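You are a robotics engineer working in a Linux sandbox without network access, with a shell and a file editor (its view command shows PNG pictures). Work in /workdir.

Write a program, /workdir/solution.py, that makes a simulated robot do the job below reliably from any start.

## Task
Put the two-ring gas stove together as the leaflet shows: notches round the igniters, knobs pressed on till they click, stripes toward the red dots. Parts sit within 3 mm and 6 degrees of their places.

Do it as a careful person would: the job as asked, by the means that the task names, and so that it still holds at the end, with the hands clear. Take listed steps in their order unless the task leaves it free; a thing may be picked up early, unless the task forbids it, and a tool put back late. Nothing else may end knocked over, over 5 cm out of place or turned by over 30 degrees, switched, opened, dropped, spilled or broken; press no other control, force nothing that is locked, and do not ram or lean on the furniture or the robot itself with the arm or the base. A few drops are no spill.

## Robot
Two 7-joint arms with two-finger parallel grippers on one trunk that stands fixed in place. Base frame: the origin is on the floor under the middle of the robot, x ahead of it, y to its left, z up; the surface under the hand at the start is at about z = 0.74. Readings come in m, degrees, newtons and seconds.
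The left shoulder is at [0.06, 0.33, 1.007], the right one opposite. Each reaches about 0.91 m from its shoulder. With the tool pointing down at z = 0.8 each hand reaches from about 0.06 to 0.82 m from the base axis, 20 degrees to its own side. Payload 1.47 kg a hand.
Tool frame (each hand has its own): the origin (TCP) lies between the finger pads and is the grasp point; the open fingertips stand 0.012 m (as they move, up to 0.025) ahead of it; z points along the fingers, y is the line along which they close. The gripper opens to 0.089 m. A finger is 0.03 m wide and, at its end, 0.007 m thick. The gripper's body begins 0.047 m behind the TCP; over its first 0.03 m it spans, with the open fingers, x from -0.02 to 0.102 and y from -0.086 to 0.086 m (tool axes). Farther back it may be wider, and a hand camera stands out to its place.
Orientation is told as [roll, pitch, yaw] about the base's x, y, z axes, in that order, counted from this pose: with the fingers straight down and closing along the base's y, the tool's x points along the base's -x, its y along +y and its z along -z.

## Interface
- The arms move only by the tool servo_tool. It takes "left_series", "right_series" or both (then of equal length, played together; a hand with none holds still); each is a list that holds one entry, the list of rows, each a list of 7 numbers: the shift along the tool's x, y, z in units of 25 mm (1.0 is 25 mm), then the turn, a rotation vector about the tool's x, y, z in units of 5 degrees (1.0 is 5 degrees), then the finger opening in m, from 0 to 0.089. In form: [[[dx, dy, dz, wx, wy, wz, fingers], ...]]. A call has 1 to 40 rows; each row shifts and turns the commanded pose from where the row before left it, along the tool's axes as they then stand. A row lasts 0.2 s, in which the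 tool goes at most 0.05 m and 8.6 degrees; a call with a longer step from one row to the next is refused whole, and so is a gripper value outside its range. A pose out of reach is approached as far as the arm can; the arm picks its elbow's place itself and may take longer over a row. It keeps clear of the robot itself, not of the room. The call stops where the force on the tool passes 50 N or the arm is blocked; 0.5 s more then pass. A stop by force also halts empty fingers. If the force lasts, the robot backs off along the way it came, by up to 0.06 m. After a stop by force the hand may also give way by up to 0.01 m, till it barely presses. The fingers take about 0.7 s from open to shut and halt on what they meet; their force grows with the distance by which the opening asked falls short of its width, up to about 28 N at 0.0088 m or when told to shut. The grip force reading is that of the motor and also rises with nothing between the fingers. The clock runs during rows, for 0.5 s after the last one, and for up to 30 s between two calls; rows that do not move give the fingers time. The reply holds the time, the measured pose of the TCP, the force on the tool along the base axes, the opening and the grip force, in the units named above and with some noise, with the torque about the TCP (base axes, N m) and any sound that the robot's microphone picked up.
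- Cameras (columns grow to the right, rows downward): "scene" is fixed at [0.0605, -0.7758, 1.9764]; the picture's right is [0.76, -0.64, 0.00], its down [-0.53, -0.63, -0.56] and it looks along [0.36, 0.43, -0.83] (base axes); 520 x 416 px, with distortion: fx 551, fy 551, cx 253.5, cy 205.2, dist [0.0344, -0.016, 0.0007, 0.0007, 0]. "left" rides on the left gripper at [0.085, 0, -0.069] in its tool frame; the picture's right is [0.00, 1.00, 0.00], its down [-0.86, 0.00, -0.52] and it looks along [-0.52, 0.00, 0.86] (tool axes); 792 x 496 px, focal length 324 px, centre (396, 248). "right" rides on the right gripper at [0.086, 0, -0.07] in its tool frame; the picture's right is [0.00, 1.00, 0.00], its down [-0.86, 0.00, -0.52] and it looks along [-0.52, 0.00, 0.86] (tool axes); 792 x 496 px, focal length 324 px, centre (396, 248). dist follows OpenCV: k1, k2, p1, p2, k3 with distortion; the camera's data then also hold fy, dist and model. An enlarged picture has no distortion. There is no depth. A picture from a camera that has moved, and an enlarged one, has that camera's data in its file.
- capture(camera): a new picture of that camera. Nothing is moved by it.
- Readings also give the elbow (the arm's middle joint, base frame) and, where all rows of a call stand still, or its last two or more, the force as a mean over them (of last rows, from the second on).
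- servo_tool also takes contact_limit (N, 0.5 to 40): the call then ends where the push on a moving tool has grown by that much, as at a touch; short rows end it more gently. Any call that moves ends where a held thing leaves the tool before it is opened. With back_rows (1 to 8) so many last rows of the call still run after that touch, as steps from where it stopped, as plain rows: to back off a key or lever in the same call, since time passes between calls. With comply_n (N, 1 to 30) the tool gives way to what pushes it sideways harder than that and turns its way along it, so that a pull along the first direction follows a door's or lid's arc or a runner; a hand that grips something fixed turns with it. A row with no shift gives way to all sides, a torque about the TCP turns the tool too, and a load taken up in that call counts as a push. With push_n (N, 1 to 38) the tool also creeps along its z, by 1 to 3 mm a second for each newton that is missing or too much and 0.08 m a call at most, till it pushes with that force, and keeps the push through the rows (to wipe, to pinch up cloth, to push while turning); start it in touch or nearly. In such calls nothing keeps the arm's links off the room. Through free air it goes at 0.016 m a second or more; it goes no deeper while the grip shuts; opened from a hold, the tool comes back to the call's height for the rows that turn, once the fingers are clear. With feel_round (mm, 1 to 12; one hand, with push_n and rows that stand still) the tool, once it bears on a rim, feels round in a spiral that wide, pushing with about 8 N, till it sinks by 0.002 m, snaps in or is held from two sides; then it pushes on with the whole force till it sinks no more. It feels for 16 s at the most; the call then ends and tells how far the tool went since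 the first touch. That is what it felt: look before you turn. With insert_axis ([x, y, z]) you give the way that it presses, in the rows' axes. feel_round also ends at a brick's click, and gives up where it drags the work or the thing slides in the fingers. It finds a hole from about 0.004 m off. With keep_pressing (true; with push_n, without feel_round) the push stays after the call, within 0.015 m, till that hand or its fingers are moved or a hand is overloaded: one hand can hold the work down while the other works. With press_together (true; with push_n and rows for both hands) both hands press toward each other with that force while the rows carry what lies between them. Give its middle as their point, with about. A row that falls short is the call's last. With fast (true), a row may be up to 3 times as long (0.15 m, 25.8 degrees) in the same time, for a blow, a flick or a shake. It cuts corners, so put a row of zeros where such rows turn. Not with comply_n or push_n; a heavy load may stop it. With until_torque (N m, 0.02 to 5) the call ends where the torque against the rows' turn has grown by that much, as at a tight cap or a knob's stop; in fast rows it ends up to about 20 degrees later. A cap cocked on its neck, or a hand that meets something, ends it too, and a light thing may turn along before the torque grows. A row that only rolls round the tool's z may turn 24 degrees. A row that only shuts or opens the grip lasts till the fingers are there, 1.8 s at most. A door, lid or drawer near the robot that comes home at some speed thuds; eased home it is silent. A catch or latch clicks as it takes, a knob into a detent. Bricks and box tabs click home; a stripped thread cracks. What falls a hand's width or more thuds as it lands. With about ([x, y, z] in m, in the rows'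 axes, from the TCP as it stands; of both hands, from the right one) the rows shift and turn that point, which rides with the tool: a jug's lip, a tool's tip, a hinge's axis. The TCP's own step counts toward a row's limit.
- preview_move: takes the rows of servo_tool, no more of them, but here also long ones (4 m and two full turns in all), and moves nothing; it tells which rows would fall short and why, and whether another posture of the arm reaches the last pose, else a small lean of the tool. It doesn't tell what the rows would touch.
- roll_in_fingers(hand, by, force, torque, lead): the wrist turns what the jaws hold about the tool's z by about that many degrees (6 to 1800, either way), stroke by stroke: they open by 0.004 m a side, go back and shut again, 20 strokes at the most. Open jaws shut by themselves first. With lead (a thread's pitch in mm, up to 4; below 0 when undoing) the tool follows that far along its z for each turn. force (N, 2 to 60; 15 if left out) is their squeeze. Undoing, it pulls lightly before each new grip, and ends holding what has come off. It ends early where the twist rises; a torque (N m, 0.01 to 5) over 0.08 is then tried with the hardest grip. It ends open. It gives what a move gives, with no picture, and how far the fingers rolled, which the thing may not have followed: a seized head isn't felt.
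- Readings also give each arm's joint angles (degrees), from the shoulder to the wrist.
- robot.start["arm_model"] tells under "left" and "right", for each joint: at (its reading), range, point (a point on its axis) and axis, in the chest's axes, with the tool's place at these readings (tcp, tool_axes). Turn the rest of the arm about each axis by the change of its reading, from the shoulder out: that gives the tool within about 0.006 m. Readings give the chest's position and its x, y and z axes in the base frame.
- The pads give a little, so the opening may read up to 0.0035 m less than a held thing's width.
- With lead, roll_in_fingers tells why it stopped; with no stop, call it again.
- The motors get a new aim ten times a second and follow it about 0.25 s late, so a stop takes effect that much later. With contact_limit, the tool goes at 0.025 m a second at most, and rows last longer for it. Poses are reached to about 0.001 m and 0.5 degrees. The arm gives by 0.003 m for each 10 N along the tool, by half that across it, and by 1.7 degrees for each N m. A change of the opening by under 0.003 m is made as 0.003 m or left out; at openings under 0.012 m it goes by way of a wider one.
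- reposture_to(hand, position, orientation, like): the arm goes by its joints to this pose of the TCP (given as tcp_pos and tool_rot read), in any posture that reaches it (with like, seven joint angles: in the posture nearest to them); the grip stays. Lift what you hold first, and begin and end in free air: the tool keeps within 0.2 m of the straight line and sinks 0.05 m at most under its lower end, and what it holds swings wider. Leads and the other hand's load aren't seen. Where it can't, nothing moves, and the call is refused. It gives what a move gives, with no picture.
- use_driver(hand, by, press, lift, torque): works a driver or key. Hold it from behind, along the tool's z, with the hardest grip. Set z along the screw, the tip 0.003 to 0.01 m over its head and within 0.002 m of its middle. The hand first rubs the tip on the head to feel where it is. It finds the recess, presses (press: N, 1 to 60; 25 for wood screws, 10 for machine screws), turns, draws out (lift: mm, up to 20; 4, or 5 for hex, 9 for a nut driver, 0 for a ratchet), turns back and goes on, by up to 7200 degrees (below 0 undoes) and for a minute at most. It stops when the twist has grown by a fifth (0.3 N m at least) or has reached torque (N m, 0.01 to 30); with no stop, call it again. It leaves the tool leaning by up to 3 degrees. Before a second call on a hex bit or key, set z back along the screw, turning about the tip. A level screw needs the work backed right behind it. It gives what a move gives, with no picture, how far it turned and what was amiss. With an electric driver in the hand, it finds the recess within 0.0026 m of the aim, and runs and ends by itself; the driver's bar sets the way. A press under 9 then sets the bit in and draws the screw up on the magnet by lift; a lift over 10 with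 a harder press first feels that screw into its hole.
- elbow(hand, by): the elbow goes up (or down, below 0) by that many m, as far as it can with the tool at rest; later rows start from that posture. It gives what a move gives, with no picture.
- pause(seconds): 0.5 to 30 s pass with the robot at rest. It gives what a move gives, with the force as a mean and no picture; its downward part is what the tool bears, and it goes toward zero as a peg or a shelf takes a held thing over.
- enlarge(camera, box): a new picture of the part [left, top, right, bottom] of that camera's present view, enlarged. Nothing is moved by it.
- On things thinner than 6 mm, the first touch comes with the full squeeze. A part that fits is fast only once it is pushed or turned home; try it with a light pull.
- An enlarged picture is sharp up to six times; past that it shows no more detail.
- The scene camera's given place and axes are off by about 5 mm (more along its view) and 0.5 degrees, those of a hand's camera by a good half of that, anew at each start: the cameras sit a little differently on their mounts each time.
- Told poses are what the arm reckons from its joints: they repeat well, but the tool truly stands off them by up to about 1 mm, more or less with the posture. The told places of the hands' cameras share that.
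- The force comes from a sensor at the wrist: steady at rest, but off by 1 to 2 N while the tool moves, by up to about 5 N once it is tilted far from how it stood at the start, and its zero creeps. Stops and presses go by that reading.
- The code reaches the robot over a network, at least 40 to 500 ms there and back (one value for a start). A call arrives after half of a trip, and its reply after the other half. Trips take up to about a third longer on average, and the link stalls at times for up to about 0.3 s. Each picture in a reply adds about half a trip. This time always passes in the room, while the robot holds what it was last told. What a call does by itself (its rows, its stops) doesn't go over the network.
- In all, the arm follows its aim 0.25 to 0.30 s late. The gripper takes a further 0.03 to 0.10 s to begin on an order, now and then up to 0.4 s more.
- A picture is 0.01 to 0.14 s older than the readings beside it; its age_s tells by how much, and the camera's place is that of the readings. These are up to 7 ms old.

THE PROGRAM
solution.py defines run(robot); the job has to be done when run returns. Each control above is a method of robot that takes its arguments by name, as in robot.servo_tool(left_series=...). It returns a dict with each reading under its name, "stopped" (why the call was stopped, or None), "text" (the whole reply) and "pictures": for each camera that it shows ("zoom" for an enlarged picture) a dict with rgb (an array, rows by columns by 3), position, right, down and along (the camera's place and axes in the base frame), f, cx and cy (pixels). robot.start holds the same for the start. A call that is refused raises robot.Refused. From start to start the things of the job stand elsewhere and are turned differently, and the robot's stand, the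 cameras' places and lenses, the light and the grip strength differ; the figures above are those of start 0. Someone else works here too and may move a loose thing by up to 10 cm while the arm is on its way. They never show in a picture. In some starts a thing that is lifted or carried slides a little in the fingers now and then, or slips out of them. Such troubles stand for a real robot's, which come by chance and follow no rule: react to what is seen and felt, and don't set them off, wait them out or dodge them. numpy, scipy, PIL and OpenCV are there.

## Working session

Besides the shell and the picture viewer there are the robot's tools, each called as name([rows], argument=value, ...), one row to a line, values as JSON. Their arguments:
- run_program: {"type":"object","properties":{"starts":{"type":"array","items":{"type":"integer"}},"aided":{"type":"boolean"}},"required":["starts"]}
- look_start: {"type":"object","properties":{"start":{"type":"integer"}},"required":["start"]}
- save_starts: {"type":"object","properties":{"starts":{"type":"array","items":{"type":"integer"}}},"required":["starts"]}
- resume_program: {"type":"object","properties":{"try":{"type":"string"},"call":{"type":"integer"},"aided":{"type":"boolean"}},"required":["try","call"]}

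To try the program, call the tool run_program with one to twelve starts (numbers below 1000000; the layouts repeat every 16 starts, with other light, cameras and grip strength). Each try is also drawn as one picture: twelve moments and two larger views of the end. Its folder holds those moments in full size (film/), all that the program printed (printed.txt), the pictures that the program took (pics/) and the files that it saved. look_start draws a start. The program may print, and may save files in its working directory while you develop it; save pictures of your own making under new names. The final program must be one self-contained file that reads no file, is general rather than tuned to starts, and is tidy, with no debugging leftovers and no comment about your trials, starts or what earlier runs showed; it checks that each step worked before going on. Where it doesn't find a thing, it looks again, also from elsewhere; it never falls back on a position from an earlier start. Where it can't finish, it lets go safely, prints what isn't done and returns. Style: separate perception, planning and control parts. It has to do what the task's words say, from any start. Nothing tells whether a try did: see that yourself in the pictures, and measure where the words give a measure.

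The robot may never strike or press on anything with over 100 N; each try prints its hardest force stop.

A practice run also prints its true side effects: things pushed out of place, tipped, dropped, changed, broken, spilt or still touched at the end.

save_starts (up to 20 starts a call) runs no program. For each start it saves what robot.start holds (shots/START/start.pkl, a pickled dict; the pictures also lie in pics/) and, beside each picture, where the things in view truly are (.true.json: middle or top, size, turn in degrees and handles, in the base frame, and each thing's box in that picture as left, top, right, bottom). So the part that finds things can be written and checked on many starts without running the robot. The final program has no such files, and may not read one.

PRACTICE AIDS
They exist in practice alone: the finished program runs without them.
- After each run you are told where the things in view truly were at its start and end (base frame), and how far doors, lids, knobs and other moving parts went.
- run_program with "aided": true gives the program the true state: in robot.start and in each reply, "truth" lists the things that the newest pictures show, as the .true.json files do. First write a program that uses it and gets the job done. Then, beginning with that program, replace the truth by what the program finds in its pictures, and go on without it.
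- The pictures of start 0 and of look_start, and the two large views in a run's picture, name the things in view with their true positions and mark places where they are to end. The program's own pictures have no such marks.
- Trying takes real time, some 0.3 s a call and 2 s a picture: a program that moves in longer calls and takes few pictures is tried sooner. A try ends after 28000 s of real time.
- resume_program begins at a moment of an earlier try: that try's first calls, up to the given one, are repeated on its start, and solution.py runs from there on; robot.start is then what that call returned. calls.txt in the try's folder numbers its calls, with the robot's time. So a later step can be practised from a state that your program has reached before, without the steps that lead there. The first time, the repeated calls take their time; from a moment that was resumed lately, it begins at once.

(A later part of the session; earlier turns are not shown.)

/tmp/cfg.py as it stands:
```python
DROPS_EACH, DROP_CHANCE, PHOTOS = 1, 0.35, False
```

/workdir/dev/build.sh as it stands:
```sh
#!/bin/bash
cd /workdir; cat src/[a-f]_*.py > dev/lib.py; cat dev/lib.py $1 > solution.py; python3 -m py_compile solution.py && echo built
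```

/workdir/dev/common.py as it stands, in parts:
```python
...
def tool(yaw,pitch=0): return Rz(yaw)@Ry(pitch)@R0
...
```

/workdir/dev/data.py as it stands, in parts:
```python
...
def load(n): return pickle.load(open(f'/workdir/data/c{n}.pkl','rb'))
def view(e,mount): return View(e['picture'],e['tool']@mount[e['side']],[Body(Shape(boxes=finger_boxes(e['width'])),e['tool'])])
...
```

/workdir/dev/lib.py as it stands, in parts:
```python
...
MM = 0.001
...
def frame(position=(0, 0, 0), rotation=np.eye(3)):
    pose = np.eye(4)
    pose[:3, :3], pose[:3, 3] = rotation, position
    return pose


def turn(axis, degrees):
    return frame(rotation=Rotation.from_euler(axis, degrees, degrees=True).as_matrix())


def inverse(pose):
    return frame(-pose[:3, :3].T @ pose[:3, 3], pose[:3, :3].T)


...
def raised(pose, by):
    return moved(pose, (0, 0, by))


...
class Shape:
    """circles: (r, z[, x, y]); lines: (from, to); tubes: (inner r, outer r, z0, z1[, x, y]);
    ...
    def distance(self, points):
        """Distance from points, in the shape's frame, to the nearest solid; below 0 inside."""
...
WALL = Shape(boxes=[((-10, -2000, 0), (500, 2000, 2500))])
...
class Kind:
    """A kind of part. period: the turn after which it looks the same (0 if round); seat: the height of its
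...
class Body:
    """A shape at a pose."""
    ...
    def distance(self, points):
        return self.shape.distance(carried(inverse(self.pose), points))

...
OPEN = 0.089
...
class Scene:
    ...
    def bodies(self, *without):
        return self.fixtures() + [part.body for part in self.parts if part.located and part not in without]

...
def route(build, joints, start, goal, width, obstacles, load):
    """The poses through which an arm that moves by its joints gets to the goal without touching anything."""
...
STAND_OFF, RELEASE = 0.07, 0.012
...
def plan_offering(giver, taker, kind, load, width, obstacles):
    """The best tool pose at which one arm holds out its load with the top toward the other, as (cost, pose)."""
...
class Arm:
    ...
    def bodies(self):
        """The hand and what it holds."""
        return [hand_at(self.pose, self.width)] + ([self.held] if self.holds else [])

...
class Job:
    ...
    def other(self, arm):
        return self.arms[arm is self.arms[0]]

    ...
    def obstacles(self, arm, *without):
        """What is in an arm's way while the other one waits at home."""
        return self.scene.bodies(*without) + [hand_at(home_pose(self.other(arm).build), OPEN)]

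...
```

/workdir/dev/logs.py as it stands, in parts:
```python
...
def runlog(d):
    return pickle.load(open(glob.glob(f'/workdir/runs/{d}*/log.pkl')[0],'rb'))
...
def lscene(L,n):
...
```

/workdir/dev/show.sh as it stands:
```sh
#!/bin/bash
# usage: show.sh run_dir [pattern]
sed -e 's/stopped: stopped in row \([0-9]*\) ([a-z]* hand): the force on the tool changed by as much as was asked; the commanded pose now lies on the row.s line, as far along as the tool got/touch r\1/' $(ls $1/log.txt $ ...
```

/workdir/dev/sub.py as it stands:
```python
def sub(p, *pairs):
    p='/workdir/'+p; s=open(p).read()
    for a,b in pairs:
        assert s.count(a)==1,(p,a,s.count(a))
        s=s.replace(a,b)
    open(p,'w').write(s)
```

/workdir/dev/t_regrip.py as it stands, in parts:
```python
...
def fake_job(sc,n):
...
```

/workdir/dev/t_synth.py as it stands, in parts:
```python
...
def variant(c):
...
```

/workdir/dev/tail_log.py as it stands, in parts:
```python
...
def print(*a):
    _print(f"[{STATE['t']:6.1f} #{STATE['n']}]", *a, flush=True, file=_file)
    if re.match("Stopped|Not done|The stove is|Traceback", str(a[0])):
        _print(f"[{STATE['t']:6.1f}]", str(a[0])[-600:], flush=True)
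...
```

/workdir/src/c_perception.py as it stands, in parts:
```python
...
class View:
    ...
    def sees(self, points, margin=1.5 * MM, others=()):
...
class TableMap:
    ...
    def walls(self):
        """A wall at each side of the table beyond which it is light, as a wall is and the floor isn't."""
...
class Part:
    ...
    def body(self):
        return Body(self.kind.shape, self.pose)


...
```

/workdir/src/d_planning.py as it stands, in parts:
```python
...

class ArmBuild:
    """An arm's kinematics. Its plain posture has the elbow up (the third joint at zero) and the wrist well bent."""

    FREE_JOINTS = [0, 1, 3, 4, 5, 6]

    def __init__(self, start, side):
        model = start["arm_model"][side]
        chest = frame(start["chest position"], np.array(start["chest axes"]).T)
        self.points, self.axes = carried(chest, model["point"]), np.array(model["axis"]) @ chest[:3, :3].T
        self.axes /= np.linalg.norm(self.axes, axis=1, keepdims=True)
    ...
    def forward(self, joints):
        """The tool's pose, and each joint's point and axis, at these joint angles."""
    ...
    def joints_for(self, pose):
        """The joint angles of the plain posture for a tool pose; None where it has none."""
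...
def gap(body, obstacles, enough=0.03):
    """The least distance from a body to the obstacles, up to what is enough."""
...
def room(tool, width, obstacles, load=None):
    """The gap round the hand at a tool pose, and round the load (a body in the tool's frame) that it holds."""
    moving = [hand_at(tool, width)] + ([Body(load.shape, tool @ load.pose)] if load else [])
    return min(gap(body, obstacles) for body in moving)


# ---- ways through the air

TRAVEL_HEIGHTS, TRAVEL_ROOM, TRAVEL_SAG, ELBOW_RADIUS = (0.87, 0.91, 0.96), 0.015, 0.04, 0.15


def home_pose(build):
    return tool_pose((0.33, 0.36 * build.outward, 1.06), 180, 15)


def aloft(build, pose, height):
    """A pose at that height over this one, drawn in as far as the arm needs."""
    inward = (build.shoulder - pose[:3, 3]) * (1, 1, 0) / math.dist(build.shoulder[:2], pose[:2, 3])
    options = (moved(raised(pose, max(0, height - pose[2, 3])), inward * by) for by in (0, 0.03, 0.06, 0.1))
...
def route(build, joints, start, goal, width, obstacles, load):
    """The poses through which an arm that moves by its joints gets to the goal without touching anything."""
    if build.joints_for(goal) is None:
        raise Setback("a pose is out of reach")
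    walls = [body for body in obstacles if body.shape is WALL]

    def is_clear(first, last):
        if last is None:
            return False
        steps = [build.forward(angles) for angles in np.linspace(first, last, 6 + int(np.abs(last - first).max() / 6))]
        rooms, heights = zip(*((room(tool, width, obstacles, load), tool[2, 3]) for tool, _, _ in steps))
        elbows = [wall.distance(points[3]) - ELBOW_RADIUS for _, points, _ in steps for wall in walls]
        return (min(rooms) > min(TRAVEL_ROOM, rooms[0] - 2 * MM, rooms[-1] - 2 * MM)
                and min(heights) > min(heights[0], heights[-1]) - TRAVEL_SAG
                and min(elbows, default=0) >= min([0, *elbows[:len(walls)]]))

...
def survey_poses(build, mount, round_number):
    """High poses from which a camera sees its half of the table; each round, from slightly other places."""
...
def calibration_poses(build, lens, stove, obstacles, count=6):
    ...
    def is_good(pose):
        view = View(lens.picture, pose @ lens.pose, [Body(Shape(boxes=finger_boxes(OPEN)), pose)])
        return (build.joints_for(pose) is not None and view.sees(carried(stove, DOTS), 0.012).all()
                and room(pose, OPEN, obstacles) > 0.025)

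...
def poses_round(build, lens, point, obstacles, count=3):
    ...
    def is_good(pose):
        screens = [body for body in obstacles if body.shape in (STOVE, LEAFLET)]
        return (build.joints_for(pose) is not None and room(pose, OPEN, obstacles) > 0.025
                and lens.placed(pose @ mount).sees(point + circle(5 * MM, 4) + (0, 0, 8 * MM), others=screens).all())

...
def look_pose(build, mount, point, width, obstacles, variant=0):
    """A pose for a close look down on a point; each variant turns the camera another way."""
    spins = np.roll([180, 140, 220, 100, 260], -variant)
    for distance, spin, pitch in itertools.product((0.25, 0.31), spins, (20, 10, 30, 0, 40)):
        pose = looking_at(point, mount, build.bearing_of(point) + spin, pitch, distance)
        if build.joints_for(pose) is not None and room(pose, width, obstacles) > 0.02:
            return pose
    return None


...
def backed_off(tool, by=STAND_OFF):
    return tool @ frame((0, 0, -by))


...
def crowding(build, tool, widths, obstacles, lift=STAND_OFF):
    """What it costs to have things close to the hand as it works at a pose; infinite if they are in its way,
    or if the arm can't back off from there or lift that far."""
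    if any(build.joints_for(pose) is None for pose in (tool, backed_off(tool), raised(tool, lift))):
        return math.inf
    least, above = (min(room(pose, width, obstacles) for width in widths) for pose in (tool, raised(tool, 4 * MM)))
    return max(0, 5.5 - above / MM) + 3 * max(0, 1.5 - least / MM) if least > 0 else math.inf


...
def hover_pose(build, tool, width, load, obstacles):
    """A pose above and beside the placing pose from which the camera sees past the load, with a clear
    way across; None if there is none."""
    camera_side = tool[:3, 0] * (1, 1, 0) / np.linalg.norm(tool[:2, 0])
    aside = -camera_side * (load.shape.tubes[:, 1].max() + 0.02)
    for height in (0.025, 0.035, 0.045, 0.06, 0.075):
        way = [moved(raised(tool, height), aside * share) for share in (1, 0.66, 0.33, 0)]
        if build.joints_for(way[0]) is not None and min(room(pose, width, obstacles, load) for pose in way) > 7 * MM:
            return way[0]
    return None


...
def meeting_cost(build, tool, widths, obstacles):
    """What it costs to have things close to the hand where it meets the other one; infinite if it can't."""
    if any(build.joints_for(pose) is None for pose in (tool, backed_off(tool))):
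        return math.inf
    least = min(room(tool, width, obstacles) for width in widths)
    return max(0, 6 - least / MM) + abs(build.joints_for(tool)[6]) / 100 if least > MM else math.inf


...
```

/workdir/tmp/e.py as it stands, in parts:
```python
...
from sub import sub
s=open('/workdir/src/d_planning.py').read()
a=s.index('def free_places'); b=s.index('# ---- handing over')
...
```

```bash
cd /workdir && python3 - <<'EOF'
import sys; sys.path.insert(0,'dev')
from sub import sub
sub('src/d_planning.py',
('''    return min(gap(body, obstacles) for body in moving)

''','''    return min(gap(body, obstacles) for body in moving)


def elbow_room(build, joints, obstacles):
    """The gap between the elbow and the walls."""
    elbow = build.forward(joints)[1][3]
    return min((body.distance(elbow) - ELBOW_RADIUS for body in obstacles if body.shape is WALL), default=math.inf)


def reaches(build, tool, obstacles):
    """Whether the arm has a plain posture for a tool pose, with its elbow off the walls."""
    joints = build.joints_for(tool)
    return joints is not None and elbow_room(build, joints, obstacles) > 0

'''),
("TRAVEL_HEIGHTS, TRAVEL_ROOM, TRAVEL_SAG, ELBOW_RADIUS = (0.87, 0.91, 0.96), 0.015, 0.04, 0.15","TRAVEL_HEIGHTS, TRAVEL_ROOM, TRAVEL_SAG = (0.87, 0.91, 0.96), 0.015, 0.04"),
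('''class ArmBuild:
''','''ELBOW_RADIUS = 0.15


class ArmBuild:
'''),
('''    walls = [body for body in obstacles if body.shape is WALL]

''','''
'''),
('''        steps = [build.forward(angles) for angles in np.linspace(first, last, 6 + int(np.abs(last - first).max() / 6))]
        rooms, heights = zip(*((room(tool, width, obstacles, load), tool[2, 3]) for tool, _, _ in steps))
        elbows = [wall.distance(points[3]) - ELBOW_RADIUS for _, points, _ in steps for wall in walls]
''','''        steps = np.linspace(first, last, 6 + int(np.abs(last - first).max() / 6))
        tools = [build.forward(angles)[0] for angles in steps]
        rooms, heights = [room(tool, width, obstacles, load) for tool in tools], [tool[2, 3] for tool in tools]
        elbows = [elbow_room(build, angles, obstacles) for angles in steps]
'''),
("and min(elbows, default=0) >= min([0, *elbows[:len(walls)]]))","and min(elbows) >= min(0, elbows[0]))"),
("        return (build.joints_for(pose) is not None and view.sees(carried","        return (reaches(build, pose, obstacles) and view.sees(carried"),
("        return (build.joints_for(pose) is not None and room(pose, OPEN, obstacles) > 0.025","        return (reaches(build, pose, obstacles) and room(pose, OPEN, obstacles) > 0.025"),
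("        if build.joints_for(pose) is not None and room(pose, width, obstacles) > 0.02:","        if reaches(build, pose, obstacles) and room(pose, width, obstacles) > 0.02:"),
("    if any(build.joints_for(pose) is None for pose in (tool, backed_off(tool), raised(tool, lift))):","    if not all(reaches(build, pose, obstacles) for pose in (tool, backed_off(tool), raised(tool, lift))):"),
("        if build.joints_for(way[0]) is not None and min(room(","        if reaches(build, way[0], obstacles) and min(room("),
("    if any(build.joints_for(pose) is None for pose in (tool, backed_off(tool))):","    if not all(reaches(build, pose, obstacles) for pose in (tool, backed_off(tool))):"))
EOF
dev/build.sh; export OMP_NUM_THREADS=1 OPENBLAS_NUM_THREADS=1; python3 - <<'EOF'
import sys; sys.path.insert(0,'/workdir/dev')
from t_synth import *
print(variant((4,0.1,0.1,True,0)))
# elbow positions at home and at the survey poses
r=pickle.load(open('/workdir/shots/0/start.pkl','rb')); job=Job(type('R',(),{'start':r})())
for a in job.arms:
    print([a.build.forward(a.build.joints_for(p))[1][3][1].round(2) for k in range(4) for p in [home_pose(a.build)]+survey_poses(a.build,a.mount,k)], a.build.joints_for(home_pose(a.build)).round())
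EOF
cat dev/tail_flip.py dev/tail_drop.py
```

```text
built
(4, 0.1, 0.1, True, 0) [6, 6, array([0.59, 0.05]), 90]
     4 r0.0/0/53  l0.0/0/53  r0.0/0/56  l1.1/0/59  r0.0/0/58  l0.0/0/60  l1.3/8/35  l0.6/0/59  l0.0/0/50  r1.3/16/41 r0.0/0/52  l0.7/8/64   legs 96 24s
[np.float64(0.3), np.float64(0.24), np.float64(0.33), np.float64(0.31), np.float64(0.43), np.float64(0.3), np.float64(0.31), np.float64(0.33), np.float64(0.29), np.float64(0.38), np.float64(0.3), np.float64(0.37), np.float64(0.33), np.float64(0.28), np.float64(0.38), np.float64(0.3), np.float64(0.27), np.float64(0.34), np.float64(0.3), np.float64(0.4)] [ -8. -55.   0. 148.   2.  73.  -8.]
[np.float64(-0.3), np.float64(-0.24), np.float64(-0.33), np.float64(-0.31), np.float64(-0.43), np.float64(-0.3), np.float64(-0.31), np.float64(-0.33), np.float64(-0.29), np.float64(-0.38), np.float64(-0.3), np.float64(-0.37), np.float64(-0.33), np.float64(-0.28), np.float64(-0.38), np.float64(-0.3), np.float64(-0.27), np.float64(-0.34), np.float64(-0.3), np.float64(-0.4)] [ -8. -55.   0. 148.   2.  73.  -8.]


# ---------------- dev: lay chosen parts down overturned before they are installed
_install1, _ready1 = Job.install, Job.get_ready
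def _ready(self):
    _ready1(self)
    for i, p in enumerate(self.scene.parts):
        p.done = i in SKIP
Job.get_ready = _ready
def _install(self, arm, part):
    if self.scene.parts.index(part) not in FLIP or getattr(part, "flipped", False):
        return _install1(self, arm, part)
    print("   FLIPPING", part)
    self.measure_load(arm, part)
    kind, taker = part.kind, self.other(arm)
    top = kind.shape.tubes[0, 3]
    fake = Kind("fake", Shape(circles=[(kind.shape.tubes[0, 1] / MM, 0), (kind.shape.tubes[0, 1] / MM, top / MM)], tubes=[(0, kind.shape.tubes[0, 1] / MM, 0, top / MM)]), "x", 0, 0, 0, 1)
    flip = frame((0, 0, top)) @ turn("x", 180)
    arm.load = Body(fake.shape, arm.load.pose @ flip)
    keep = self.measure_load
    self.measure_load = lambda *a: None
    part.kind = fake
    lower0 = taker.lower
    extra = kind.shape.probes[:, 2].max() - top
    taker.lower = lambda place, h, sink: lower0(raised(place, extra) @ turn("x", TIP.get(self.scene.parts.index(part), 0)), h, sink)
    try:
        self.turn_over(arm, part)
        part.flipped = True
    finally:
        part.kind = kind
        del self.measure_load, taker.lower
    part.located = False
    raise Setback("flipped on purpose")
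_install.__name__ = "install"
Job.install = _install
Job.inspect = lambda self: None


# ---------------- dev: drop every part once on its way, photograph it, and go on to the next
import random as _random
LOG["drops"] = []
def _truth_of(job, part, near):
    arm = job.arms[0]
    arm._call("pause", seconds=1.5)
    arm._call("capture", camera="scene")
    name = {"pan support": "round pan support", "knob": "stove knob"}.get(part.kind.name, part.kind.name)
    ts = [t for t in STATE["truth"] if t["name"] == name]
    twin = [p for p in job.scene.parts if p.kind is part.kind and p is not part and p.pose is not None]
    if twin and len(ts) > 1:
        ts.remove(min(ts, key=lambda t: math.dist(t["centre"][:2], twin[0].pose[:2, 3])))
    return min(ts, key=lambda t: math.dist(t["centre"][:2], near[:2, 3])) if ts else None
_RND = _random.Random()
_hover1 = Job.hover
def _drop_on_way(self, arm, part, share):
    places, obstacles = alike(part.kind, self.scene.place(part)), self.obstacles(arm, part)
    place = plan_placing(arm.build, arm.load, arm.width, places, obstacles)[1]
    goal = hover_pose(arm.build, place @ inverse(arm.load.pose), arm.width, arm.load, obstacles)
    poses = route(arm.build, arm.joints, arm.pose, goal, arm.width, obstacles, arm.load)
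    js = [np.array(arm.joints)] + [arm.build.joints_for(p) for p in poses]
    path = [arm.build.forward(j)[0] for a, b in zip(js, js[1:]) for j in np.linspace(a, b, 200)[1:]]
    path = path + between(goal, moved(goal, ((place @ inverse(arm.load.pose)) - goal)[:3, 3] * (1, 1, 0)), 0.002, 1)
    steps, last = [], arm.pose
    for p in path:
        if not is_near(p, last, 0.032, 7):
            steps.append(p); last = p
    steps.append(path[-1])
    k = min(len(steps) - 1, int(share * len(steps)))
    rows, here = [], arm.pose
    for i, pose in enumerate(steps[:k + 3]):
        rows.append([*((inverse(here) @ pose)[:3, 3] / 0.025).tolist(), *(rotation_between(here, pose) / 5).tolist(), 0.0 if i < k else min(OPEN, arm.width + 0.004)])
        here = pose
    load = arm.load
    for first in range(0, len(rows), 40):
        arm._read(arm._call("servo_tool", **{f"{arm.side}_series": [rows[first:first + 40]]}))
    arm.opening = min(OPEN, arm.held_width + 0.004)
    print(f"   DROP {part} at step {k}/{len(steps)} {_ps(steps[k] @ load.pose)}")
    return steps[k] @ load.pose
def _hover(self, arm, part):
    if getattr(part, "dropped", 0) >= (DROPS_EACH if part.kind.shape.radius < 0.05 or not PHOTOS else part.burner == "large") or _RND.random() > DROP_CHANCE:
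        return _hover1(self, arm, part)
    part.dropped = getattr(part, "dropped", 0) + 1
    at = _drop_on_way(self, arm, part, _RND.random() * (0.8 if part.kind is not KNOB else 0.6))
    arm.held_width = 1.0
    truth = _truth_of(self, part, at)
    print("   LANDED", truth)
    sc = self.scene
    LOG["drops"].append(dict(n=STATE["n"], part=sc.parts.index(part), at=at, truth=truth, all=STATE["truth"], parts=[(p.pose, p.done) for p in sc.parts], fell_from=arm.held.pose))
    if PHOTOS and truth and truth["centre"][2] > 0.7 and (truth["tilt"] > 4 or _RND.random() < 0.3):
        load, opening = arm.load, arm.opening
        arm.let_go()
        first = STATE["n"]
        spot = level(truth["centre"])
        aim = LOG["drops"][-1]["fell_from"][:3, 3].copy(); aim[2] = sc.ground(aim)
        a = self.arms_by_nearness(frame(aim))[0]
        part.pose = level((*truth["centre"][:2], sc.ground(np.array(truth["centre"]))))
        for pose in poses_round(a.build, a.lens, aim, self.obstacles(a)):
            try:
                self.travel(a, pose)
            except Setback:
                continue
            a.set_opening(OPEN)
            STATE["ctx"].append("photo"); a.capture(); a.enlarge(Body(Shape(circles=[(part.kind.shape.radius / MM + 4, 0)]), spot)); STATE["ctx"].pop()
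        LOG["drops"][-1]["photos"] = (first, STATE["n"])
        self.in_hand = None
        part.pose = level((*truth["centre"][:2], sc.ground(np.array(truth["centre"]))))
        if truth["tilt"] > 40:
            part.done = True
            sc.extra = getattr(sc, "extra", []) + [Body(Shape(tubes=[(0, part.kind.shape.radius / MM, -20, 20)]), spot)]
    raise Setback("it slipped out of the fingers")
Job.hover = _hover
_assemble0 = Job.assemble
def _assemble(self):
    if not PHOTOS:
        return _assemble0(self)
    self.get_ready()
    for part in self.scene.parts:
        while not part.done and part.tries < 2 + DROPS_EACH:
            part.tries += 1
            try:
                self.fit(part)
            except Setback as setback:
                print(f"Trouble with the {part}: {setback}.")
        part.done = True
Job.assemble = _assemble
```

```bash
cd /workdir; echo 'FLIP, SKIP, TIP = {3, 6, 7, 10, 11}, {8, 9}, {10: 30}' > /tmp/cfg.py; dev/build.sh "dev/tail_log.py dev/tail_flip.py /tmp/cfg.py"
```

```text
built
```

run_program(starts=[73,75], aided=true)

```text
start 73: the program ran to its end; ended at 2217 s after 1043 calls; force stops 0; side effects: none; picture: runs/031_start73/film.png
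truly, at the start (base frame, m): two-ring gas stove middle [0.526, 0.0, 0.778], turned -90.0 degrees; drip dish middle [0.394, 0.487, 0.754], turned 165.0 degrees; large burner head middle [0.476, 0.271, 0.757], turned -126.0 degrees; large flame ring middle [0.558, 0.27, 0.754], turned -91.0 degrees; large burner lid middle [0.339, 0.165, 0.744], turned -15.0 degrees; round pan support middle [0.625, 0.452, 0.771], turned 93.0 degrees; drip dish middle [0.407, -0.428, 0.755], turned 140.0 degrees; small burner head middle [0.46, -0.263, 0.757], turned -59.0 degrees; small flame ring middle [0.548, -0.245, 0.754], turned 102.0 degrees; small burner lid middle [0.315, -0.174, 0.744], turned 157.0 degrees; round pan support middle [0.664, -0.406, 0.771], turned 177.0 degrees; stove knob middle [0.346, 0.008, 0.753], turned 90.0 degrees; stove knob middle [0.339, -0.284, 0.762], turned 85.0 degrees; grey drying board middle [0.49, -0.343, 0.744], turned -94.0 degrees; stove leaflet middle [0.794, -0.039, 0.873], turned -90.0 degrees; grey drying board middle [0.512, 0.349, 0.744], turned -91.0 degrees
truly, at the end (base frame, m): two-ring gas stove middle [0.527, 0.0, 0.778], turned -90.0 degrees; drip dish middle [0.545, 0.093, 0.802], turned 117.0 degrees; large burner head middle [0.546, 0.093, 0.808], turned -90.0 degrees; large flame ring middle [0.545, 0.093, 0.817], turned -137.0 degrees; large burner lid middle [0.545, 0.093, 0.823], turned 46.0 degrees; round pan support middle [0.625, 0.452, 0.771], turned 93.0 degrees; drip dish middle [0.545, -0.093, 0.802], turned -176.0 degrees; small burner head middle [0.545, -0.093, 0.808], turned -87.0 degrees; small burner lid middle [0.545, -0.091, 0.823], turned 81.0 degrees; round pan support middle [0.664, -0.406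, 0.771], turned 177.0 degrees; stove knob middle [0.423, 0.093, 0.812], turned -90.0 degrees; stove knob middle [0.423, -0.093, 0.812], turned -90.0 degrees; grey drying board middle [0.49, -0.343, 0.744], turned -94.0 degrees; grey drying board middle [0.512, 0.349, 0.744], turned -91.0 degrees
[2216.7] The stove is together.

start 75: the program ran to its end; ended at 1582 s after 779 calls; force stops 0; side effects: none; picture: runs/031_start75/film.png
truly, at the start (base frame, m): two-ring gas stove middle [0.577, -0.05, 0.778], turned -90.0 degrees; drip dish middle [0.439, 0.377, 0.755], turned -1.0 degrees; large burner head middle [0.511, 0.218, 0.757], turned 68.0 degrees; large flame ring middle [0.603, 0.207, 0.754], turned -90.0 degrees; large burner lid middle [0.681, 0.207, 0.753], turned -90.0 degrees; round pan support middle [0.683, 0.351, 0.772], turned -157.0 degrees; drip dish middle [0.472, -0.535, 0.752], turned -174.0 degrees; small burner head middle [0.521, -0.307, 0.757], turned -55.0 degrees; small flame ring middle [0.603, -0.307, 0.754], turned -90.0 degrees; small burner lid middle [0.705, -0.314, 0.753], turned 86.0 degrees; round pan support middle [0.66, -0.484, 0.772], turned -56.0 degrees; stove knob middle [0.392, -0.068, 0.753], turned 145.0 degrees; stove knob middle [0.415, -0.396, 0.762], turned -113.0 degrees; grey drying board middle [0.556, -0.385, 0.744], turned -90.0 degrees; grey drying board middle [0.556, 0.285, 0.744], turned -90.0 degrees
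truly, at the end (base frame, m): two-ring gas stove middle [0.577, -0.05, 0.778], turned -90.0 degrees; drip dish middle [0.596, 0.043, 0.802], turned -30.0 degrees; large burner head middle [0.596, 0.043, 0.808], turned -90.0 degrees; large flame ring middle [0.596, 0.043, 0.817], turned -123.0 degrees; large burner lid middle [0.596, 0.043, 0.823], turned -180.0 degrees; round pan support middle [0.683, 0.351, 0.772], turned -157.0 degrees; drip dish middle [0.595, -0.143, 0.802], turned -130.0 degrees; small burner head middle [0.596, -0.143, 0.808], turned -90.0 degrees; small burner lid middle [0.597, -0.142, 0.823], turned 117.0 degrees; round pan support middle [0.66, -0.484, 0.772], turned -56.0 degrees; stove knob middle [0.473, 0.043, 0.812], turned -90.0 degrees; stove knob middle [0.473, -0.143, 0.812], turned -90.0 degrees; grey drying board middle [0.556, -0.385, 0.744], turned -90.0 degrees; grey drying board middle [0.556, 0.285, 0.744], turned -90.0 degrees
[1581.4] The stove is together.
```

```bash
cd /workdir; for d in runs/031_*; do echo "--- $d"; W=190 dev/show.sh $d "Trouble|stopped [0-9-]|leant|hardest|Stopped|FLIP|step (set|turn)|heard: [^s]|Traceback|Error|NOT|couldn't|is in place|look_for.*0.09"; done
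```

```text
--- runs/031_start73
[ 152.4 #90] The drip dish of the large burner is in place.
[ 191.1 #117] The drip dish of the small burner is in place.
[ 226.9 #141] The large burner head is in place.
[ 247.1 #154]    FLIPPING small burner head
[ 291.0 #175] Trouble with the small burner head: flipped on purpose.
[ 346.8 #198]    look_for 3 views (0.09,) ['w1.10 q1.45 (0.4673 -0.0036 0.8119 yaw 109.1 tilt 179.8) err[ 0.32  0.42 -0.58 -0.23 79.08]']
[ 346.8 #198]    grip: right step turn_over cost 0.0 tilt 0 spin 180 open 0.061
[ 453.4 #253] The small burner head is in place.
[ 521.5 #280] The large flame ring is in place.
[ 558.9 #307] The small flame ring is in place.
[ 588.6 #320]    FLIPPING large burner lid
[ 593.2 #324] Trouble with the large burner lid: the robot refused: it found no way there; nothing moved.
[ 594.5 #325] The part couldn't be set aside: a pose is out of reach.
[ 656.8 #348]    look_for 3 views (0.09,) ['w0.72 q1.12 (0.3390 0.1655 0.7407 yaw 0.0 tilt 0.1) err[-0.01 -0.54  1.16  0.09  0.  ]']
[ 684.0 #356] Trouble with the large burner lid: it slipped out of the fingers.
[ 734.4 #377]    look_for 3 views (0.09,) ['w0.78 q1.17 (0.3386 0.1658 0.7407 yaw -0.0 tilt 0.1) err[ 0.59 -0.16  1.24  0.11  0.  ]']
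[ 760.5 #385]    FLIPPING large burner lid
[ 802.7 #407] Trouble with the large burner lid: flipped on purpose.
[ 849.9 #429]    look_for 3 views (0.09,) ['w1.08 q0.92 (0.4554 -0.0020 0.8034 yaw 149.2 tilt 179.7) err[ 0.35 -0.01 -1.12 -0.25  0.  ]']
[ 849.9 #429]    grip: left step turn_over cost 1.7 tilt 0 spin 180 open 0.069
[ 875.9 #439] Trouble with the large burner lid: the robot refused: it found no way there; nothing moved.
[ 956.0 #481]    look_for 3 views (0.09,) ['w0.98 q0.88 (0.4541 -0.0023 0.8034 yaw 43.3 tilt 179.8) err[ 1.06  0.72 -1.09 -0.21  0.  ]']
[ 956.0 #481]    grip: left step turn_over cost 1.7 tilt 0 spin 150 open 0.069
[1086.4 #537] The large burner lid is in place.
[1117.5 #554]    FLIPPING small burner lid
[1163.8 #574] Trouble with the small burner lid: flipped on purpose.
[1211.7 #597]    look_for 3 views (0.09,) ['w1.09 q0.92 (0.4673 -0.0040 0.8035 yaw 104.1 tilt 179.4) err[ 0.26  1.01 -1.01 -0.56  0.  ]']
[1211.7 #597]    grip: right step turn_over cost 1.7 tilt 1 spin 181 open 0.059
[1234.8 #606] Trouble with the small burner lid: the robot refused: it found no way there; nothing moved.
[1268.3 #623]    look_for 3 views (0.18,) ['w0.46 q0.88 (0.4667 -0.0029 0.7961 yaw 0.2 tilt 2.3) err[   0.84    0.23    0.58 -177.67    0.  ]', 'w0.09 q0.72 (0.5394 -0.0728 0.8306 yaw 41.5 t
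[1298.1 #635]    look_for 3 views (0.09,) ['w1.03 q0.90 (0.4667 -0.0030 0.8033 yaw -69.2 tilt 179.6) err[ 0.72 -0.05 -1.18 -0.44  0.  ]']
[1298.1 #635]    grip: right step turn_over cost 1.7 tilt 0 spin 151 open 0.059
[1320.9 #644] Trouble with the small burner lid: the robot refused: it found no way there; nothing moved.
[1384.4 #672]    look_for 3 views (0.09,) ['w1.45 q1.06 (0.4617 0.0012 0.8046 yaw -93.6 tilt 179.6) err[-0.34  0.23  0.14 -0.41  0.  ]']
[1384.4 #672]    grip: right step turn_over cost 1.7 tilt 0 spin 211 open 0.059
[1525.6 #739] The small burner lid is in place.
[1547.3 #752]    FLIPPING knob of the large burner
[1590.6 #771] Trouble with the knob of the large burner: flipped on purpose.
[1655.4 #795]    look_for 3 views (0.09,) ['w1.06 q1.49 (0.4737 0.0097 0.8173 yaw 150.4 tilt 131.4) err[   0.6    -0.59   -0.35    0.44 -177.62]']
[1655.4 #795]    grip: left step turn_over cost 0.8 tilt 1 spin 95 open 0.048
[1764.8 #854] The knob of the large burner is in place.
[1783.2 #867]    FLIPPING knob of the small burner
[1784.4 #870] Trouble with the knob of the small burner: the robot refused: it found no way there; nothing moved.
[1790.8 #871] The part couldn't be set aside: a pose is out of reach.
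[1861.9 #893]    look_for 3 views (0.09,) ['w1.75 q1.33 (0.3405 -0.2845 0.7480 yaw 175.5 tilt 0.3) err[ 0.52 -0.46 -0.95  0.29  0.55]', 'w0.15 q0.77 (0.2970 -0.2746 0.7591 yaw 107.3 tilt 54.
[1883.6 #901]    FLIPPING knob of the small burner
[1891.6 #905] Trouble with the knob of the small burner: the robot refused: it found no way there; nothing moved.
[1893.0 #906] The part couldn't be set aside: a pose is out of reach.
[1969.8 #929]    look_for 3 views (0.09,) ['w1.82 q1.37 (0.3414 -0.2851 0.7482 yaw 175.8 tilt 0.7) err[ 0.39  0.02 -0.76  0.7   0.75]']
[1992.1 #937]    FLIPPING knob of the small burner
[2031.8 #956] Trouble with the knob of the small burner: flipped on purpose.
[2098.7 #979]    look_for 3 views (0.09,) ['w1.47 q1.47 (0.4661 -0.0023 0.8204 yaw 171.7 tilt 179.6) err[   0.08    0.78   -1.6    -0.37 -122.33]']
[2098.7 #979]    grip: right step turn_over cost 0.0 tilt 0 spin 175 open 0.048
[2214.3 #1042] The knob of the small burner is in place.
--- runs/031_start75
[ 159.0 #90] The drip dish of the large burner is in place.
[ 199.5 #116] The drip dish of the small burner is in place.
[ 239.4 #140] The large burner head is in place.
[ 262.0 #153]    FLIPPING small burner head
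[ 307.3 #175] Trouble with the small burner head: flipped on purpose.
[ 364.0 #198]    look_for 3 views (0.09,) ['w1.21 q1.54 (0.5022 -0.0396 0.8130 yaw 49.4 tilt 179.9) err[  0.19   0.4    0.47  -0.12 170.44]']
[ 364.0 #198]    grip: right step turn_over cost 0.0 tilt 0 spin 176 open 0.061
[ 463.2 #251] The small burner head is in place.
[ 480.9 #262] Trouble with the large flame ring: the fingers met something on the way in.
[ 519.1 #283]    look_for 3 views (0.09,) ['w1.80 q1.26 (0.6267 0.2508 0.7493 yaw -72.0 tilt 0.1) err[-0.33 -0.16  0.75  0.15  0.  ]']
[ 550.1 #302] The large flame ring is in place.
[ 586.8 #327] The small flame ring is in place.
[ 624.9 #340]    FLIPPING large burner lid
[ 671.4 #361] Trouble with the large burner lid: flipped on purpose.
[ 721.3 #383]    look_for 3 views (0.09,) ['w1.36 q1.03 (0.5022 -0.0512 0.8043 yaw -25.7 tilt 179.8) err[ 0.18  0.82 -0.16 -0.2   0.  ]']
[ 721.3 #383]    grip: right step turn_over cost 1.7 tilt 0 spin 178 open 0.069
[ 851.0 #437] The large burner lid is in place.
[ 877.4 #449]    FLIPPING small burner lid
[ 923.0 #470] Trouble with the small burner lid: flipped on purpose.
[ 975.2 #493]    look_for 3 views (0.09,) ['w1.40 q1.04 (0.5023 -0.0389 0.8043 yaw -115.9 tilt 179.4) err[ 0.27  0.11 -0.22 -0.59  0.  ]']
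[ 975.2 #493]    grip: right step turn_over cost 1.7 tilt 1 spin 177 open 0.059
[1088.0 #548] The small burner lid is in place.
[1107.0 #560]    FLIPPING knob of the large burner
[1152.0 #583] Trouble with the knob of the large burner: flipped on purpose.
[1221.3 #606]    look_for 3 views (0.09,) ['w0.50 q1.54 (0.5257 -0.0325 0.8152 yaw 118.2 tilt 132.0) err[ -0.76  -0.11  -2.48   0.96 179.21]']
[1221.3 #606]    grip: left step turn_over cost 0.8 tilt 0 spin 247 open 0.048
[1332.3 #663] The knob of the large burner is in place.
[1352.0 #676]    FLIPPING knob of the small burner
[1401.2 #700] Trouble with the knob of the small burner: flipped on purpose.
[1471.0 #723]    look_for 3 views (0.09,) ['w1.52 q1.51 (0.5145 -0.0397 0.8216 yaw 163.1 tilt 179.8) err[ 0.44  0.3  -0.45 -0.21 44.08]']
[1471.0 #723]    grip: right step turn_over cost 0.0 tilt 0 spin 177 open 0.048
[1578.8 #778] The knob of the small burner is in place.
```

```bash
cd /workdir && sed -n '318,330p;436,442p;602,609p;641,647p;866,873p;902,908p' runs/031_start73/calls.txt | cut -c1-330; W=200 dev/show.sh runs/031_start73 | grep -A14 -m1 "FLIPPING large burner lid"
```

```text
318 584.6 s servo_tool
319 586.5 s servo_tool
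320 588.6 s servo_tool
321 589.7 s pause
322 589.9 s enlarge
323 593.2 s reposture_to
324 594.5 s servo_tool
325 603.5 s servo_tool
326 606.4 s servo_tool
327 607.7 s servo_tool
328 609.6 s servo_tool
329 614.5 s reposture_to
330 616.0 s servo_tool
436 873.8 s servo_tool
437 875.9 s servo_tool
438 880.1 s servo_tool
439 881.3 s reposture_to
440 882.6 s servo_tool
441 885.7 s servo_tool
442 888.6 s servo_tool
602 1232.7 s servo_tool
603 1234.8 s servo_tool
604 1239.9 s servo_tool
605 1241.3 s reposture_to
606 1242.6 s servo_tool
607 1245.8 s servo_tool
608 1248.6 s servo_tool
609 1249.9 s servo_tool
641 1326.6 s servo_tool
642 1328.3 s reposture_to
643 1329.6 s servo_tool
644 1332.8 s servo_tool
645 1335.6 s servo_tool
646 1336.9 s servo_tool
647 1338.8 s servo_tool
866 1790.8 s servo_tool
867 1799.4 s servo_tool
868 1800.7 s servo_tool
869 1802.6 s servo_tool
870 1806.5 s reposture_to
871 1808.0 s servo_tool
872 1809.2 s pause
873 1809.3 s capture
902 1903.2 s servo_tool
903 1904.5 s servo_tool
904 1906.4 s servo_tool
905 1913.8 s reposture_to
906 1915.3 s servo_tool
907 1916.5 s pause
908 1916.6 s capture
[ 588.6 #320]    FLIPPING large burner lid
[ 589.7 #322]      measure_load: q 1.20 (0.3389 0.1650 0.8108 yaw 0.4 tilt 0.3) moved [ 0.19 -0.07  0.81] [-0.22 -0.35  0.  ] err[-0.07  0.01  0.33  0.25  0.  ]
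[ 593.2 #324] Trouble with the large burner lid: the robot refused: it found no way there; nothing moved.
[ 593.2 #324] == large burner lid (try 2)
[ 594.5 #325] The part couldn't be set aside: a pose is out of reach.
[ 606.4 #327]    ~ left servo_tool {'contact_limit': 4.5} | row 11 (left hand): touch |  F [-0.1, 0.0, -0.4]
[ 627.8 #339]    look_for 3 views (0.18,) ['w0.56 q0.98 (0.3389 0.1654 0.7407 yaw 0.4 tilt 2.0) err[ 0.01 -0.73  1.22  1.99  0.  ]']
[ 656.8 #348]    look_for 3 views (0.09,) ['w0.72 q1.12 (0.3390 0.1655 0.7407 yaw 0.0 tilt 0.1) err[-0.01 -0.54  1.16  0.09  0.  ]']
[ 656.8 #348]    grip: left step install cost 0.0 tilt 0 spin 211 open 0.069
[ 675.4 #352]      remeasure: q 1.12 (0.3390 0.1655 0.7406 yaw 0.0 tilt 0.0) moved [0.03 0.03 0.71] [-0.02  0.03 -0.  ] err[ 0.01 -0.51  1.07  0.03  0.  ]
[ 675.4 #352]      remeasure: q 1.15 (0.3389 0.1656 0.7403 yaw 0.0 tilt 0.3) moved [-0.1   0.07 -0.3 ] [0.16 0.2  0.  ] err[-0.08 -0.46  0.76  0.27  0.  ]
[ 682.7 #355]    grasp: left width 0.0547
[ 684.0 #356]    ~ left servo_tool {} | row 4 (left hand): the held thing left the tool |  F [-0.1, 0.1, -0.1]
[ 684.0 #356] Trouble with the large burner lid: it slipped out of the fingers.
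[ 684.0 #356] == large burner lid (try 3)
```

```bash
cd /workdir && dev/build.sh && cat > /tmp/t.py <<'EOF'
import sys,glob; sys.path.insert(0,'/workdir/dev')
from t_regrip import *
import lib
def show(build,j0,start,poses):
    for p in poses:
        j1=build.joints_for(p); T=[build.forward(x) for x in np.linspace(j0,j1,30)]; P=np.array([t[0][:3,3] for t in T])
        d=p[:3,3]-start[:3,3]; u=np.clip((P-start[:3,3])@d/(d@d+1e-9),0,1); off=np.linalg.norm(P-start[:3,3]-u[:,None]*d,axis=1).max()
        print('    ',np.round(j0),'->',j1.round(),p[:3,3].round(3),'off',round(off,3),'sag',round(min(P[0,2],P[-1,2])-P[:,2].min(),3),'min|j6|',np.abs(np.linspace(j0,j1,30)[:,5]).min().round())
        j0,start=j1,p
for run in ('031_start73','031_start75'):
    L=runlog(run); txt=open(f'/workdir/runs/{run}/log.txt').read().splitlines()
    import re
    for i,l in enumerate(txt):
        m=re.match(r'\[ *[\d.]+ #(\d+)\] +(FLIPPING|grip: \w+ step turn_over)',l)
        if not m: continue
        n=int(m.group(1)); flip=m.group(2)=='FLIPPING'
        nxt=next(x for x in txt[i+1:] if 'Trouble' in x or 'in place' in x)
        sc=lscene(L,n+1); job=fake_job(sc,int(run[-2:]))
        e=[e for e in L['views'] if e['n']>n][0]; ev=[x for x in L['events'] if x['n']==e['n']][-1]; kind=ALLK[ev['kind']]
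        arm=job.arms[e['side']=='right']; part=[p for p in sc.parts if p.kind is kind and not p.done][0]; part.located=False
        if flip:
            top=kind.shape.tubes[0,3]; R_=kind.shape.tubes[0,1]/MM
            k2=Kind("fake", Shape(circles=[(R_,0),(R_,top/MM)], tubes=[(0,R_,0,top/MM)]), "x", 0, 0, 0, 1)
            tool=e['tool']; load=Body(k2.shape,inverse(tool)@ev['pose']@frame((0,0,top))@turn('x',180)); w=e['width']
        else:
            k2=kind; part.pose=ev['pose']; t0=e['tool']@frame((0,0,STAND_OFF)); load=Body(kind.shape,inverse(t0)@ev['pose']); tool=raised(t0,STAND_OFF); w=2*kind.shape.tubes[0,1]
        goal=plan_offering(arm.build,job.other(arm).build,k2,load,w,sc.bodies())[1]
        print(run,n,arm.side,kind.name,'REFUSED' if 'refused' in nxt else 'ok',nxt[:16],tool[:3,3].round(3))
        j=arm.build.joints_for(tool)
        show(arm.build,j,tool,route(arm.build,j,tool,goal,w,job.obstacles(arm),load))
EOF
export OMP_NUM_THREADS=1 OPENBLAS_NUM_THREADS=1; python3 /tmp/t.py
```

```text
built
031_start73 154 right small burner head ok [ 291.0 #175] Tr [ 0.46 -0.26  0.84]
     [ 10.  -1.   0. 140.  -0.  41. -22.] -> [ 10.  -8.   0. 136.  -0.  52. -22.] [ 0.46 -0.26  0.91] off 0.002 sag 0.0 min|j6| 41.0
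     [ 10.  -8.   0. 136.  -0.  52. -22.] -> [  9.  33.   0. 112.  97.  85. -41.] [ 0.56 -0.01  0.92] off 0.075 sag 0.035 min|j6| 52.0
031_start73 198 right small burner head ok [ 453.4 #253] Th [ 0.47 -0.    0.9 ]
     [ 39.  14.   0. 111.  -0.  54.  -0.] -> [  9.  28.   0. 113.  97.  85.  13.] [ 0.56 -0.01  0.96] off 0.047 sag 0.03 min|j6| 54.0
031_start73 320 left large burner lid REFUSED [ 593.2 #324] Tr [0.34 0.17 0.83]
     [ 31. -14.   0. 157.  -0.  38.  31.] -> [ 31. -24.   0. 150.  -0.  54.  31.] [0.34 0.17 0.91] off 0.003 sag 0.0 min|j6| 38.0
     [ 31. -24.   0. 150.  -0.  54.  31.] -> [   8.   33.    0.  112.   97.   85. -131.] [0.56 0.02 0.92] off 0.077 sag 0.017 min|j6| 54.0
031_start73 385 left large burner lid ok [ 802.7 #407] Tr [0.34 0.17 0.83]
     [  30.  -15.    0.  157.   -0.   38. -129.] -> [  30.  -21.    0.  155.   -0.   46. -129.] [0.34 0.17 0.87] off 0.001 sag 0.0 min|j6| 38.0
     [  30.  -21.    0.  155.   -0.   46. -129.] -> [   8.   33.    0.  112.   97.   85. -141.] [0.56 0.02 0.92] off 0.071 sag 0.012 min|j6| 46.0
031_start73 429 left large burner lid REFUSED [ 875.9 #439] Tr [ 0.46 -0.    0.89]
     [ 40.  13.   0. 113.   0.  53.  -0.] -> [   8.   29.    0.  113.   97.   85. -137.] [0.56 0.02 0.96] off 0.042 sag 0.028 min|j6| 53.0
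     [   8.   29.    0.  113.   97.   85. -137.] -> [   8.   34.    0.  112.   97.   86. -141.] [0.56 0.02 0.92] off 0.0 sag 0.0 min|j6| 85.0
031_start73 481 left large burner lid ok [1086.4 #537] Th [ 0.45 -0.    0.89]
     [ 40.  14.   0. 113.   0.  53. -30.] -> [   8.   29.    0.  113.   97.   85. -137.] [0.56 0.02 0.96] off 0.042 sag 0.028 min|j6| 53.0
     [   8.   29.    0.  113.   97.   85. -137.] -> [   8.   34.    0.  112.   97.   86. -141.] [0.56 0.02 0.92] off 0.0 sag 0.0 min|j6| 85.0
031_start73 554 right small burner lid ok [1163.8 #574] Tr [ 0.32 -0.17  0.84]
     [ 31. -20.   0. 161.   0.  39.  42.] -> [ 31. -26.   0. 159.   0.  47.  42.] [ 0.32 -0.17  0.87] off 0.001 sag 0.0 min|j6| 39.0
     [ 31. -26.   0. 159.   0.  47.  42.] -> [  8.  34.   0. 112.  96.  86. -61.] [ 0.56 -0.02  0.92] off 0.072 sag 0.006 min|j6| 47.0
031_start73 597 right small burner lid REFUSED [1234.8 #606] Tr [ 0.47 -0.    0.89]
     [ 39.  15.   0. 111.   0.  55.  -1.] -> [   8.   28.    0.  113.   96.   85. -137.] [ 0.56 -0.02  0.96] off 0.045 sag 0.028 min|j6| 55.0
     [   8.   28.    0.  113.   96.   85. -137.] -> [   8.   33.    0.  112.   96.   85. -141.] [ 0.56 -0.02  0.92] off 0.0 sag 0.0 min|j6| 85.0
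031_start73 635 right small burner lid REFUSED [1320.9 #644] Tr [ 0.47 -0.    0.89]
     [ 39.  15.   0. 111.  -0.  55.  29.] -> [  8.  29.   0. 113.  96.  85. -47.] [ 0.56 -0.02  0.96] off 0.045 sag 0.029 min|j6| 55.0
     [  8.  29.   0. 113.  96.  85. -47.] -> [  8.  34.   0. 112.  96.  86. -51.] [ 0.56 -0.02  0.92] off 0.0 sag 0.0 min|j6| 85.0
031_start73 672 right small burner lid ok [1525.6 #739] Th [0.46 0.   0.89]
     [ 39.  14.   0. 112.   0.  54. -31.] -> [  8.  28.   0. 114.  96.  85. -47.] [ 0.56 -0.02  0.96] off 0.044 sag 0.029 min|j6| 54.0
     [  8.  28.   0. 114.  96.  85. -47.] -> [  8.  33.   0. 112.  96.  86. -51.] [ 0.56 -0.02  0.92] off 0.0 sag 0.0 min|j6| 85.0
031_start73 752 left knob ok [1590.6 #771] Tr [0.35 0.01 0.85]
     [  48.    3.    0.  135.   -0.   42. -131.] -> [  48.   -3.    0.  131.   -0.   53. -131.] [0.35 0.01 0.91] off 0.001 sag 0.0 min|j6| 42.0
     [  48.   -3.    0.  131.   -0.   53. -131.] -> [   7.   33.    0.  113.   95.   85. -130.] [0.56 0.03 0.92] off 0.04 sag 0.038 min|j6| 53.0
031_start73 795 left knob ok [1764.8 #854] Th [0.47 0.01 0.91]
     [ 38.  13.   0. 112.   0.  54. -85.] -> [ 18.  24.   0.  99.  50.  64. -92.] [0.56 0.01 0.93] off 0.009 sag 0.003 min|j6| 54.0
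031_start73 867 right knob REFUSED [1784.4 #870] Tr [ 0.34 -0.28  0.86]
     [  9. -28.   0. 163.  -0.  45.  14.] -> [   7.   33.    0.  112.   95.   85. -130.] [ 0.56 -0.03  0.92] off 0.058 sag 0.002 min|j6| 45.0
031_start73 901 right knob REFUSED [1891.6 #905] Tr [ 0.34 -0.28  0.86]
     [   9.  -28.    0.  163.   -0.   45. -166.] -> [   9.  -34.    0.  158.   -0.   57. -166.] [ 0.34 -0.28  0.91] off 0.001 sag 0.0 min|j6| 45.0
     [   9.  -34.    0.  158.   -0.   57. -166.] -> [  7.  32.   0. 114.  97.  85. 138.] [ 0.56 -0.03  0.92] off 0.066 sag 0.007 min|j6| 57.0
031_start73 937 right knob ok [2031.8 #956] Tr [ 0.34 -0.28  0.86]
     [  9. -28.   0. 163.   0.  45.  14.] -> [  7.  29.   0. 113.  95.  86.  -7.] [ 0.56 -0.03  0.96] off 0.06 sag 0.0 min|j6| 45.0
031_start73 979 right knob ok [2214.3 #1042] T [ 0.47 -0.    0.91]
     [ 39.  13.   0. 111.   1.  56.   4.] -> [ 39.  10.   0. 105.   1.  64.   5.] [ 0.47 -0.    0.96] off 0.001 sag 0.0 min|j6| 56.0
     [ 39.  10.   0. 105.   1.  64.   5.] -> [  8.  34.   0. 112.  97.  85. 129.] [ 0.56 -0.01  0.92] off 0.074 sag 0.024 min|j6| 64.0
031_start75 153 right small burner head ok [ 307.3 #175] Tr [ 0.52 -0.31  0.84]
     [  3.   9.   0. 128.  -0.  43. -42.] -> [  3.   6.   0. 127.  -0.  47. -42.] [ 0.52 -0.31  0.87] off 0.0 sag 0.0 min|j6| 43.0
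     [  3.   6.   0. 127.  -0.  47. -42.] -> [  9.  28.   0. 113.  97.  84. -17.] [ 0.56 -0.01  0.96] off 0.077 sag 0.021 min|j6| 47.0
031_start75 198 right small burner head ok [ 463.2 #251] Th [ 0.5  -0.04  0.9 ]
     [ 33.  15.   0. 110.   0.  55.   4.] -> [  9.  29.   0. 114.  98.  85.  21.] [ 0.56 -0.01  0.96] off 0.062 sag 0.031 min|j6| 55.0
031_start75 340 left large burner lid ok [ 671.4 #361] Tr [0.68 0.21 0.84]
     [ 11.  39.   0.  83.  -0.  58. -39.] -> [ 11.  35.   0.  78.  -0.  67. -39.] [0.68 0.21 0.91] off 0.001 sag 0.0 min|j6| 58.0
     [ 11.  35.   0.  78.  -0.  67. -39.] -> [  8.  28.   0. 113.  96.  85.   3.] [0.56 0.02 0.96] off 0.07 sag 0.033 min|j6| 67.0
031_start75 383 right large burner lid ok [ 851.0 #437] Th [ 0.5  -0.05  0.89]
     [ 32.  15.   0. 111.   0.  54.   2.] -> [  8.  28.   0. 113.  96.  85.  -7.] [ 0.56 -0.02  0.96] off 0.06 sag 0.029 min|j6| 54.0
031_start75 449 right small burner lid ok [ 923.0 #470] Tr [ 0.7  -0.31  0.84]
     [ 1. 41.  0. 78.  0. 60. 31.] -> [ 1. 38.  0. 73.  0. 69. 31.] [ 0.7  -0.31  0.91] off 0.001 sag 0.0 min|j6| 60.0
     [ 1. 38.  0. 73.  0. 69. 31.] -> [  8.  28.   0. 113.  96.  85. -37.] [ 0.56 -0.02  0.96] off 0.061 sag 0.032 min|j6| 69.0
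031_start75 493 right small burner lid ok [1088.0 #548] Th [ 0.5  -0.04  0.89]
     [ 33.  16.   0. 109.   0.  55.   3.] -> [  8.  29.   0. 113.  96.  86. -37.] [ 0.56 -0.02  0.96] off 0.058 sag 0.03 min|j6| 55.0
031_start75 560 right knob ok [1152.0 #583] Tr [ 0.39 -0.07  0.85]
     [ 38.   1.   0. 137.  -0.  42. -16.] -> [  7.  28.   0. 114.  96.  86.  -7.] [ 0.56 -0.03  0.96] off 0.041 sag 0.017 min|j6| 42.0
031_start75 606 left knob ok [1332.3 #663] Th [ 0.53 -0.03  0.91]
     [38. 26.  0. 92. -0. 62. 67.] -> [18. 25.  0. 98. 49. 65. 87.] [0.56 0.01 0.93] off 0.015 sag 0.004 min|j6| 62.0
031_start75 676 right knob ok [1401.2 #700] Tr [ 0.41 -0.4   0.86]
     [-11. -11.   0. 148.   0.  43.  13.] -> [-11. -17.   0. 144.   0.  53.  13.] [ 0.41 -0.4   0.91] off 0.001 sag 0.0 min|j6| 43.0
     [-11. -17.   0. 144.   0.  53.  13.] -> [  7.  30.   0. 112.  95.  88.  -7.] [ 0.56 -0.03  0.96] off 0.049 sag 0.019 min|j6| 53.0
031_start75 723 right knob ok [1578.8 #778] Th [ 0.52 -0.04  0.91]
     [ 32.  17.   0. 106.   0.  57.   2.] -> [  9.  28.   0. 113.  97.  84.  -6.] [ 0.56 -0.01  0.96] off 0.066 sag 0.033 min|j6| 57.0
```

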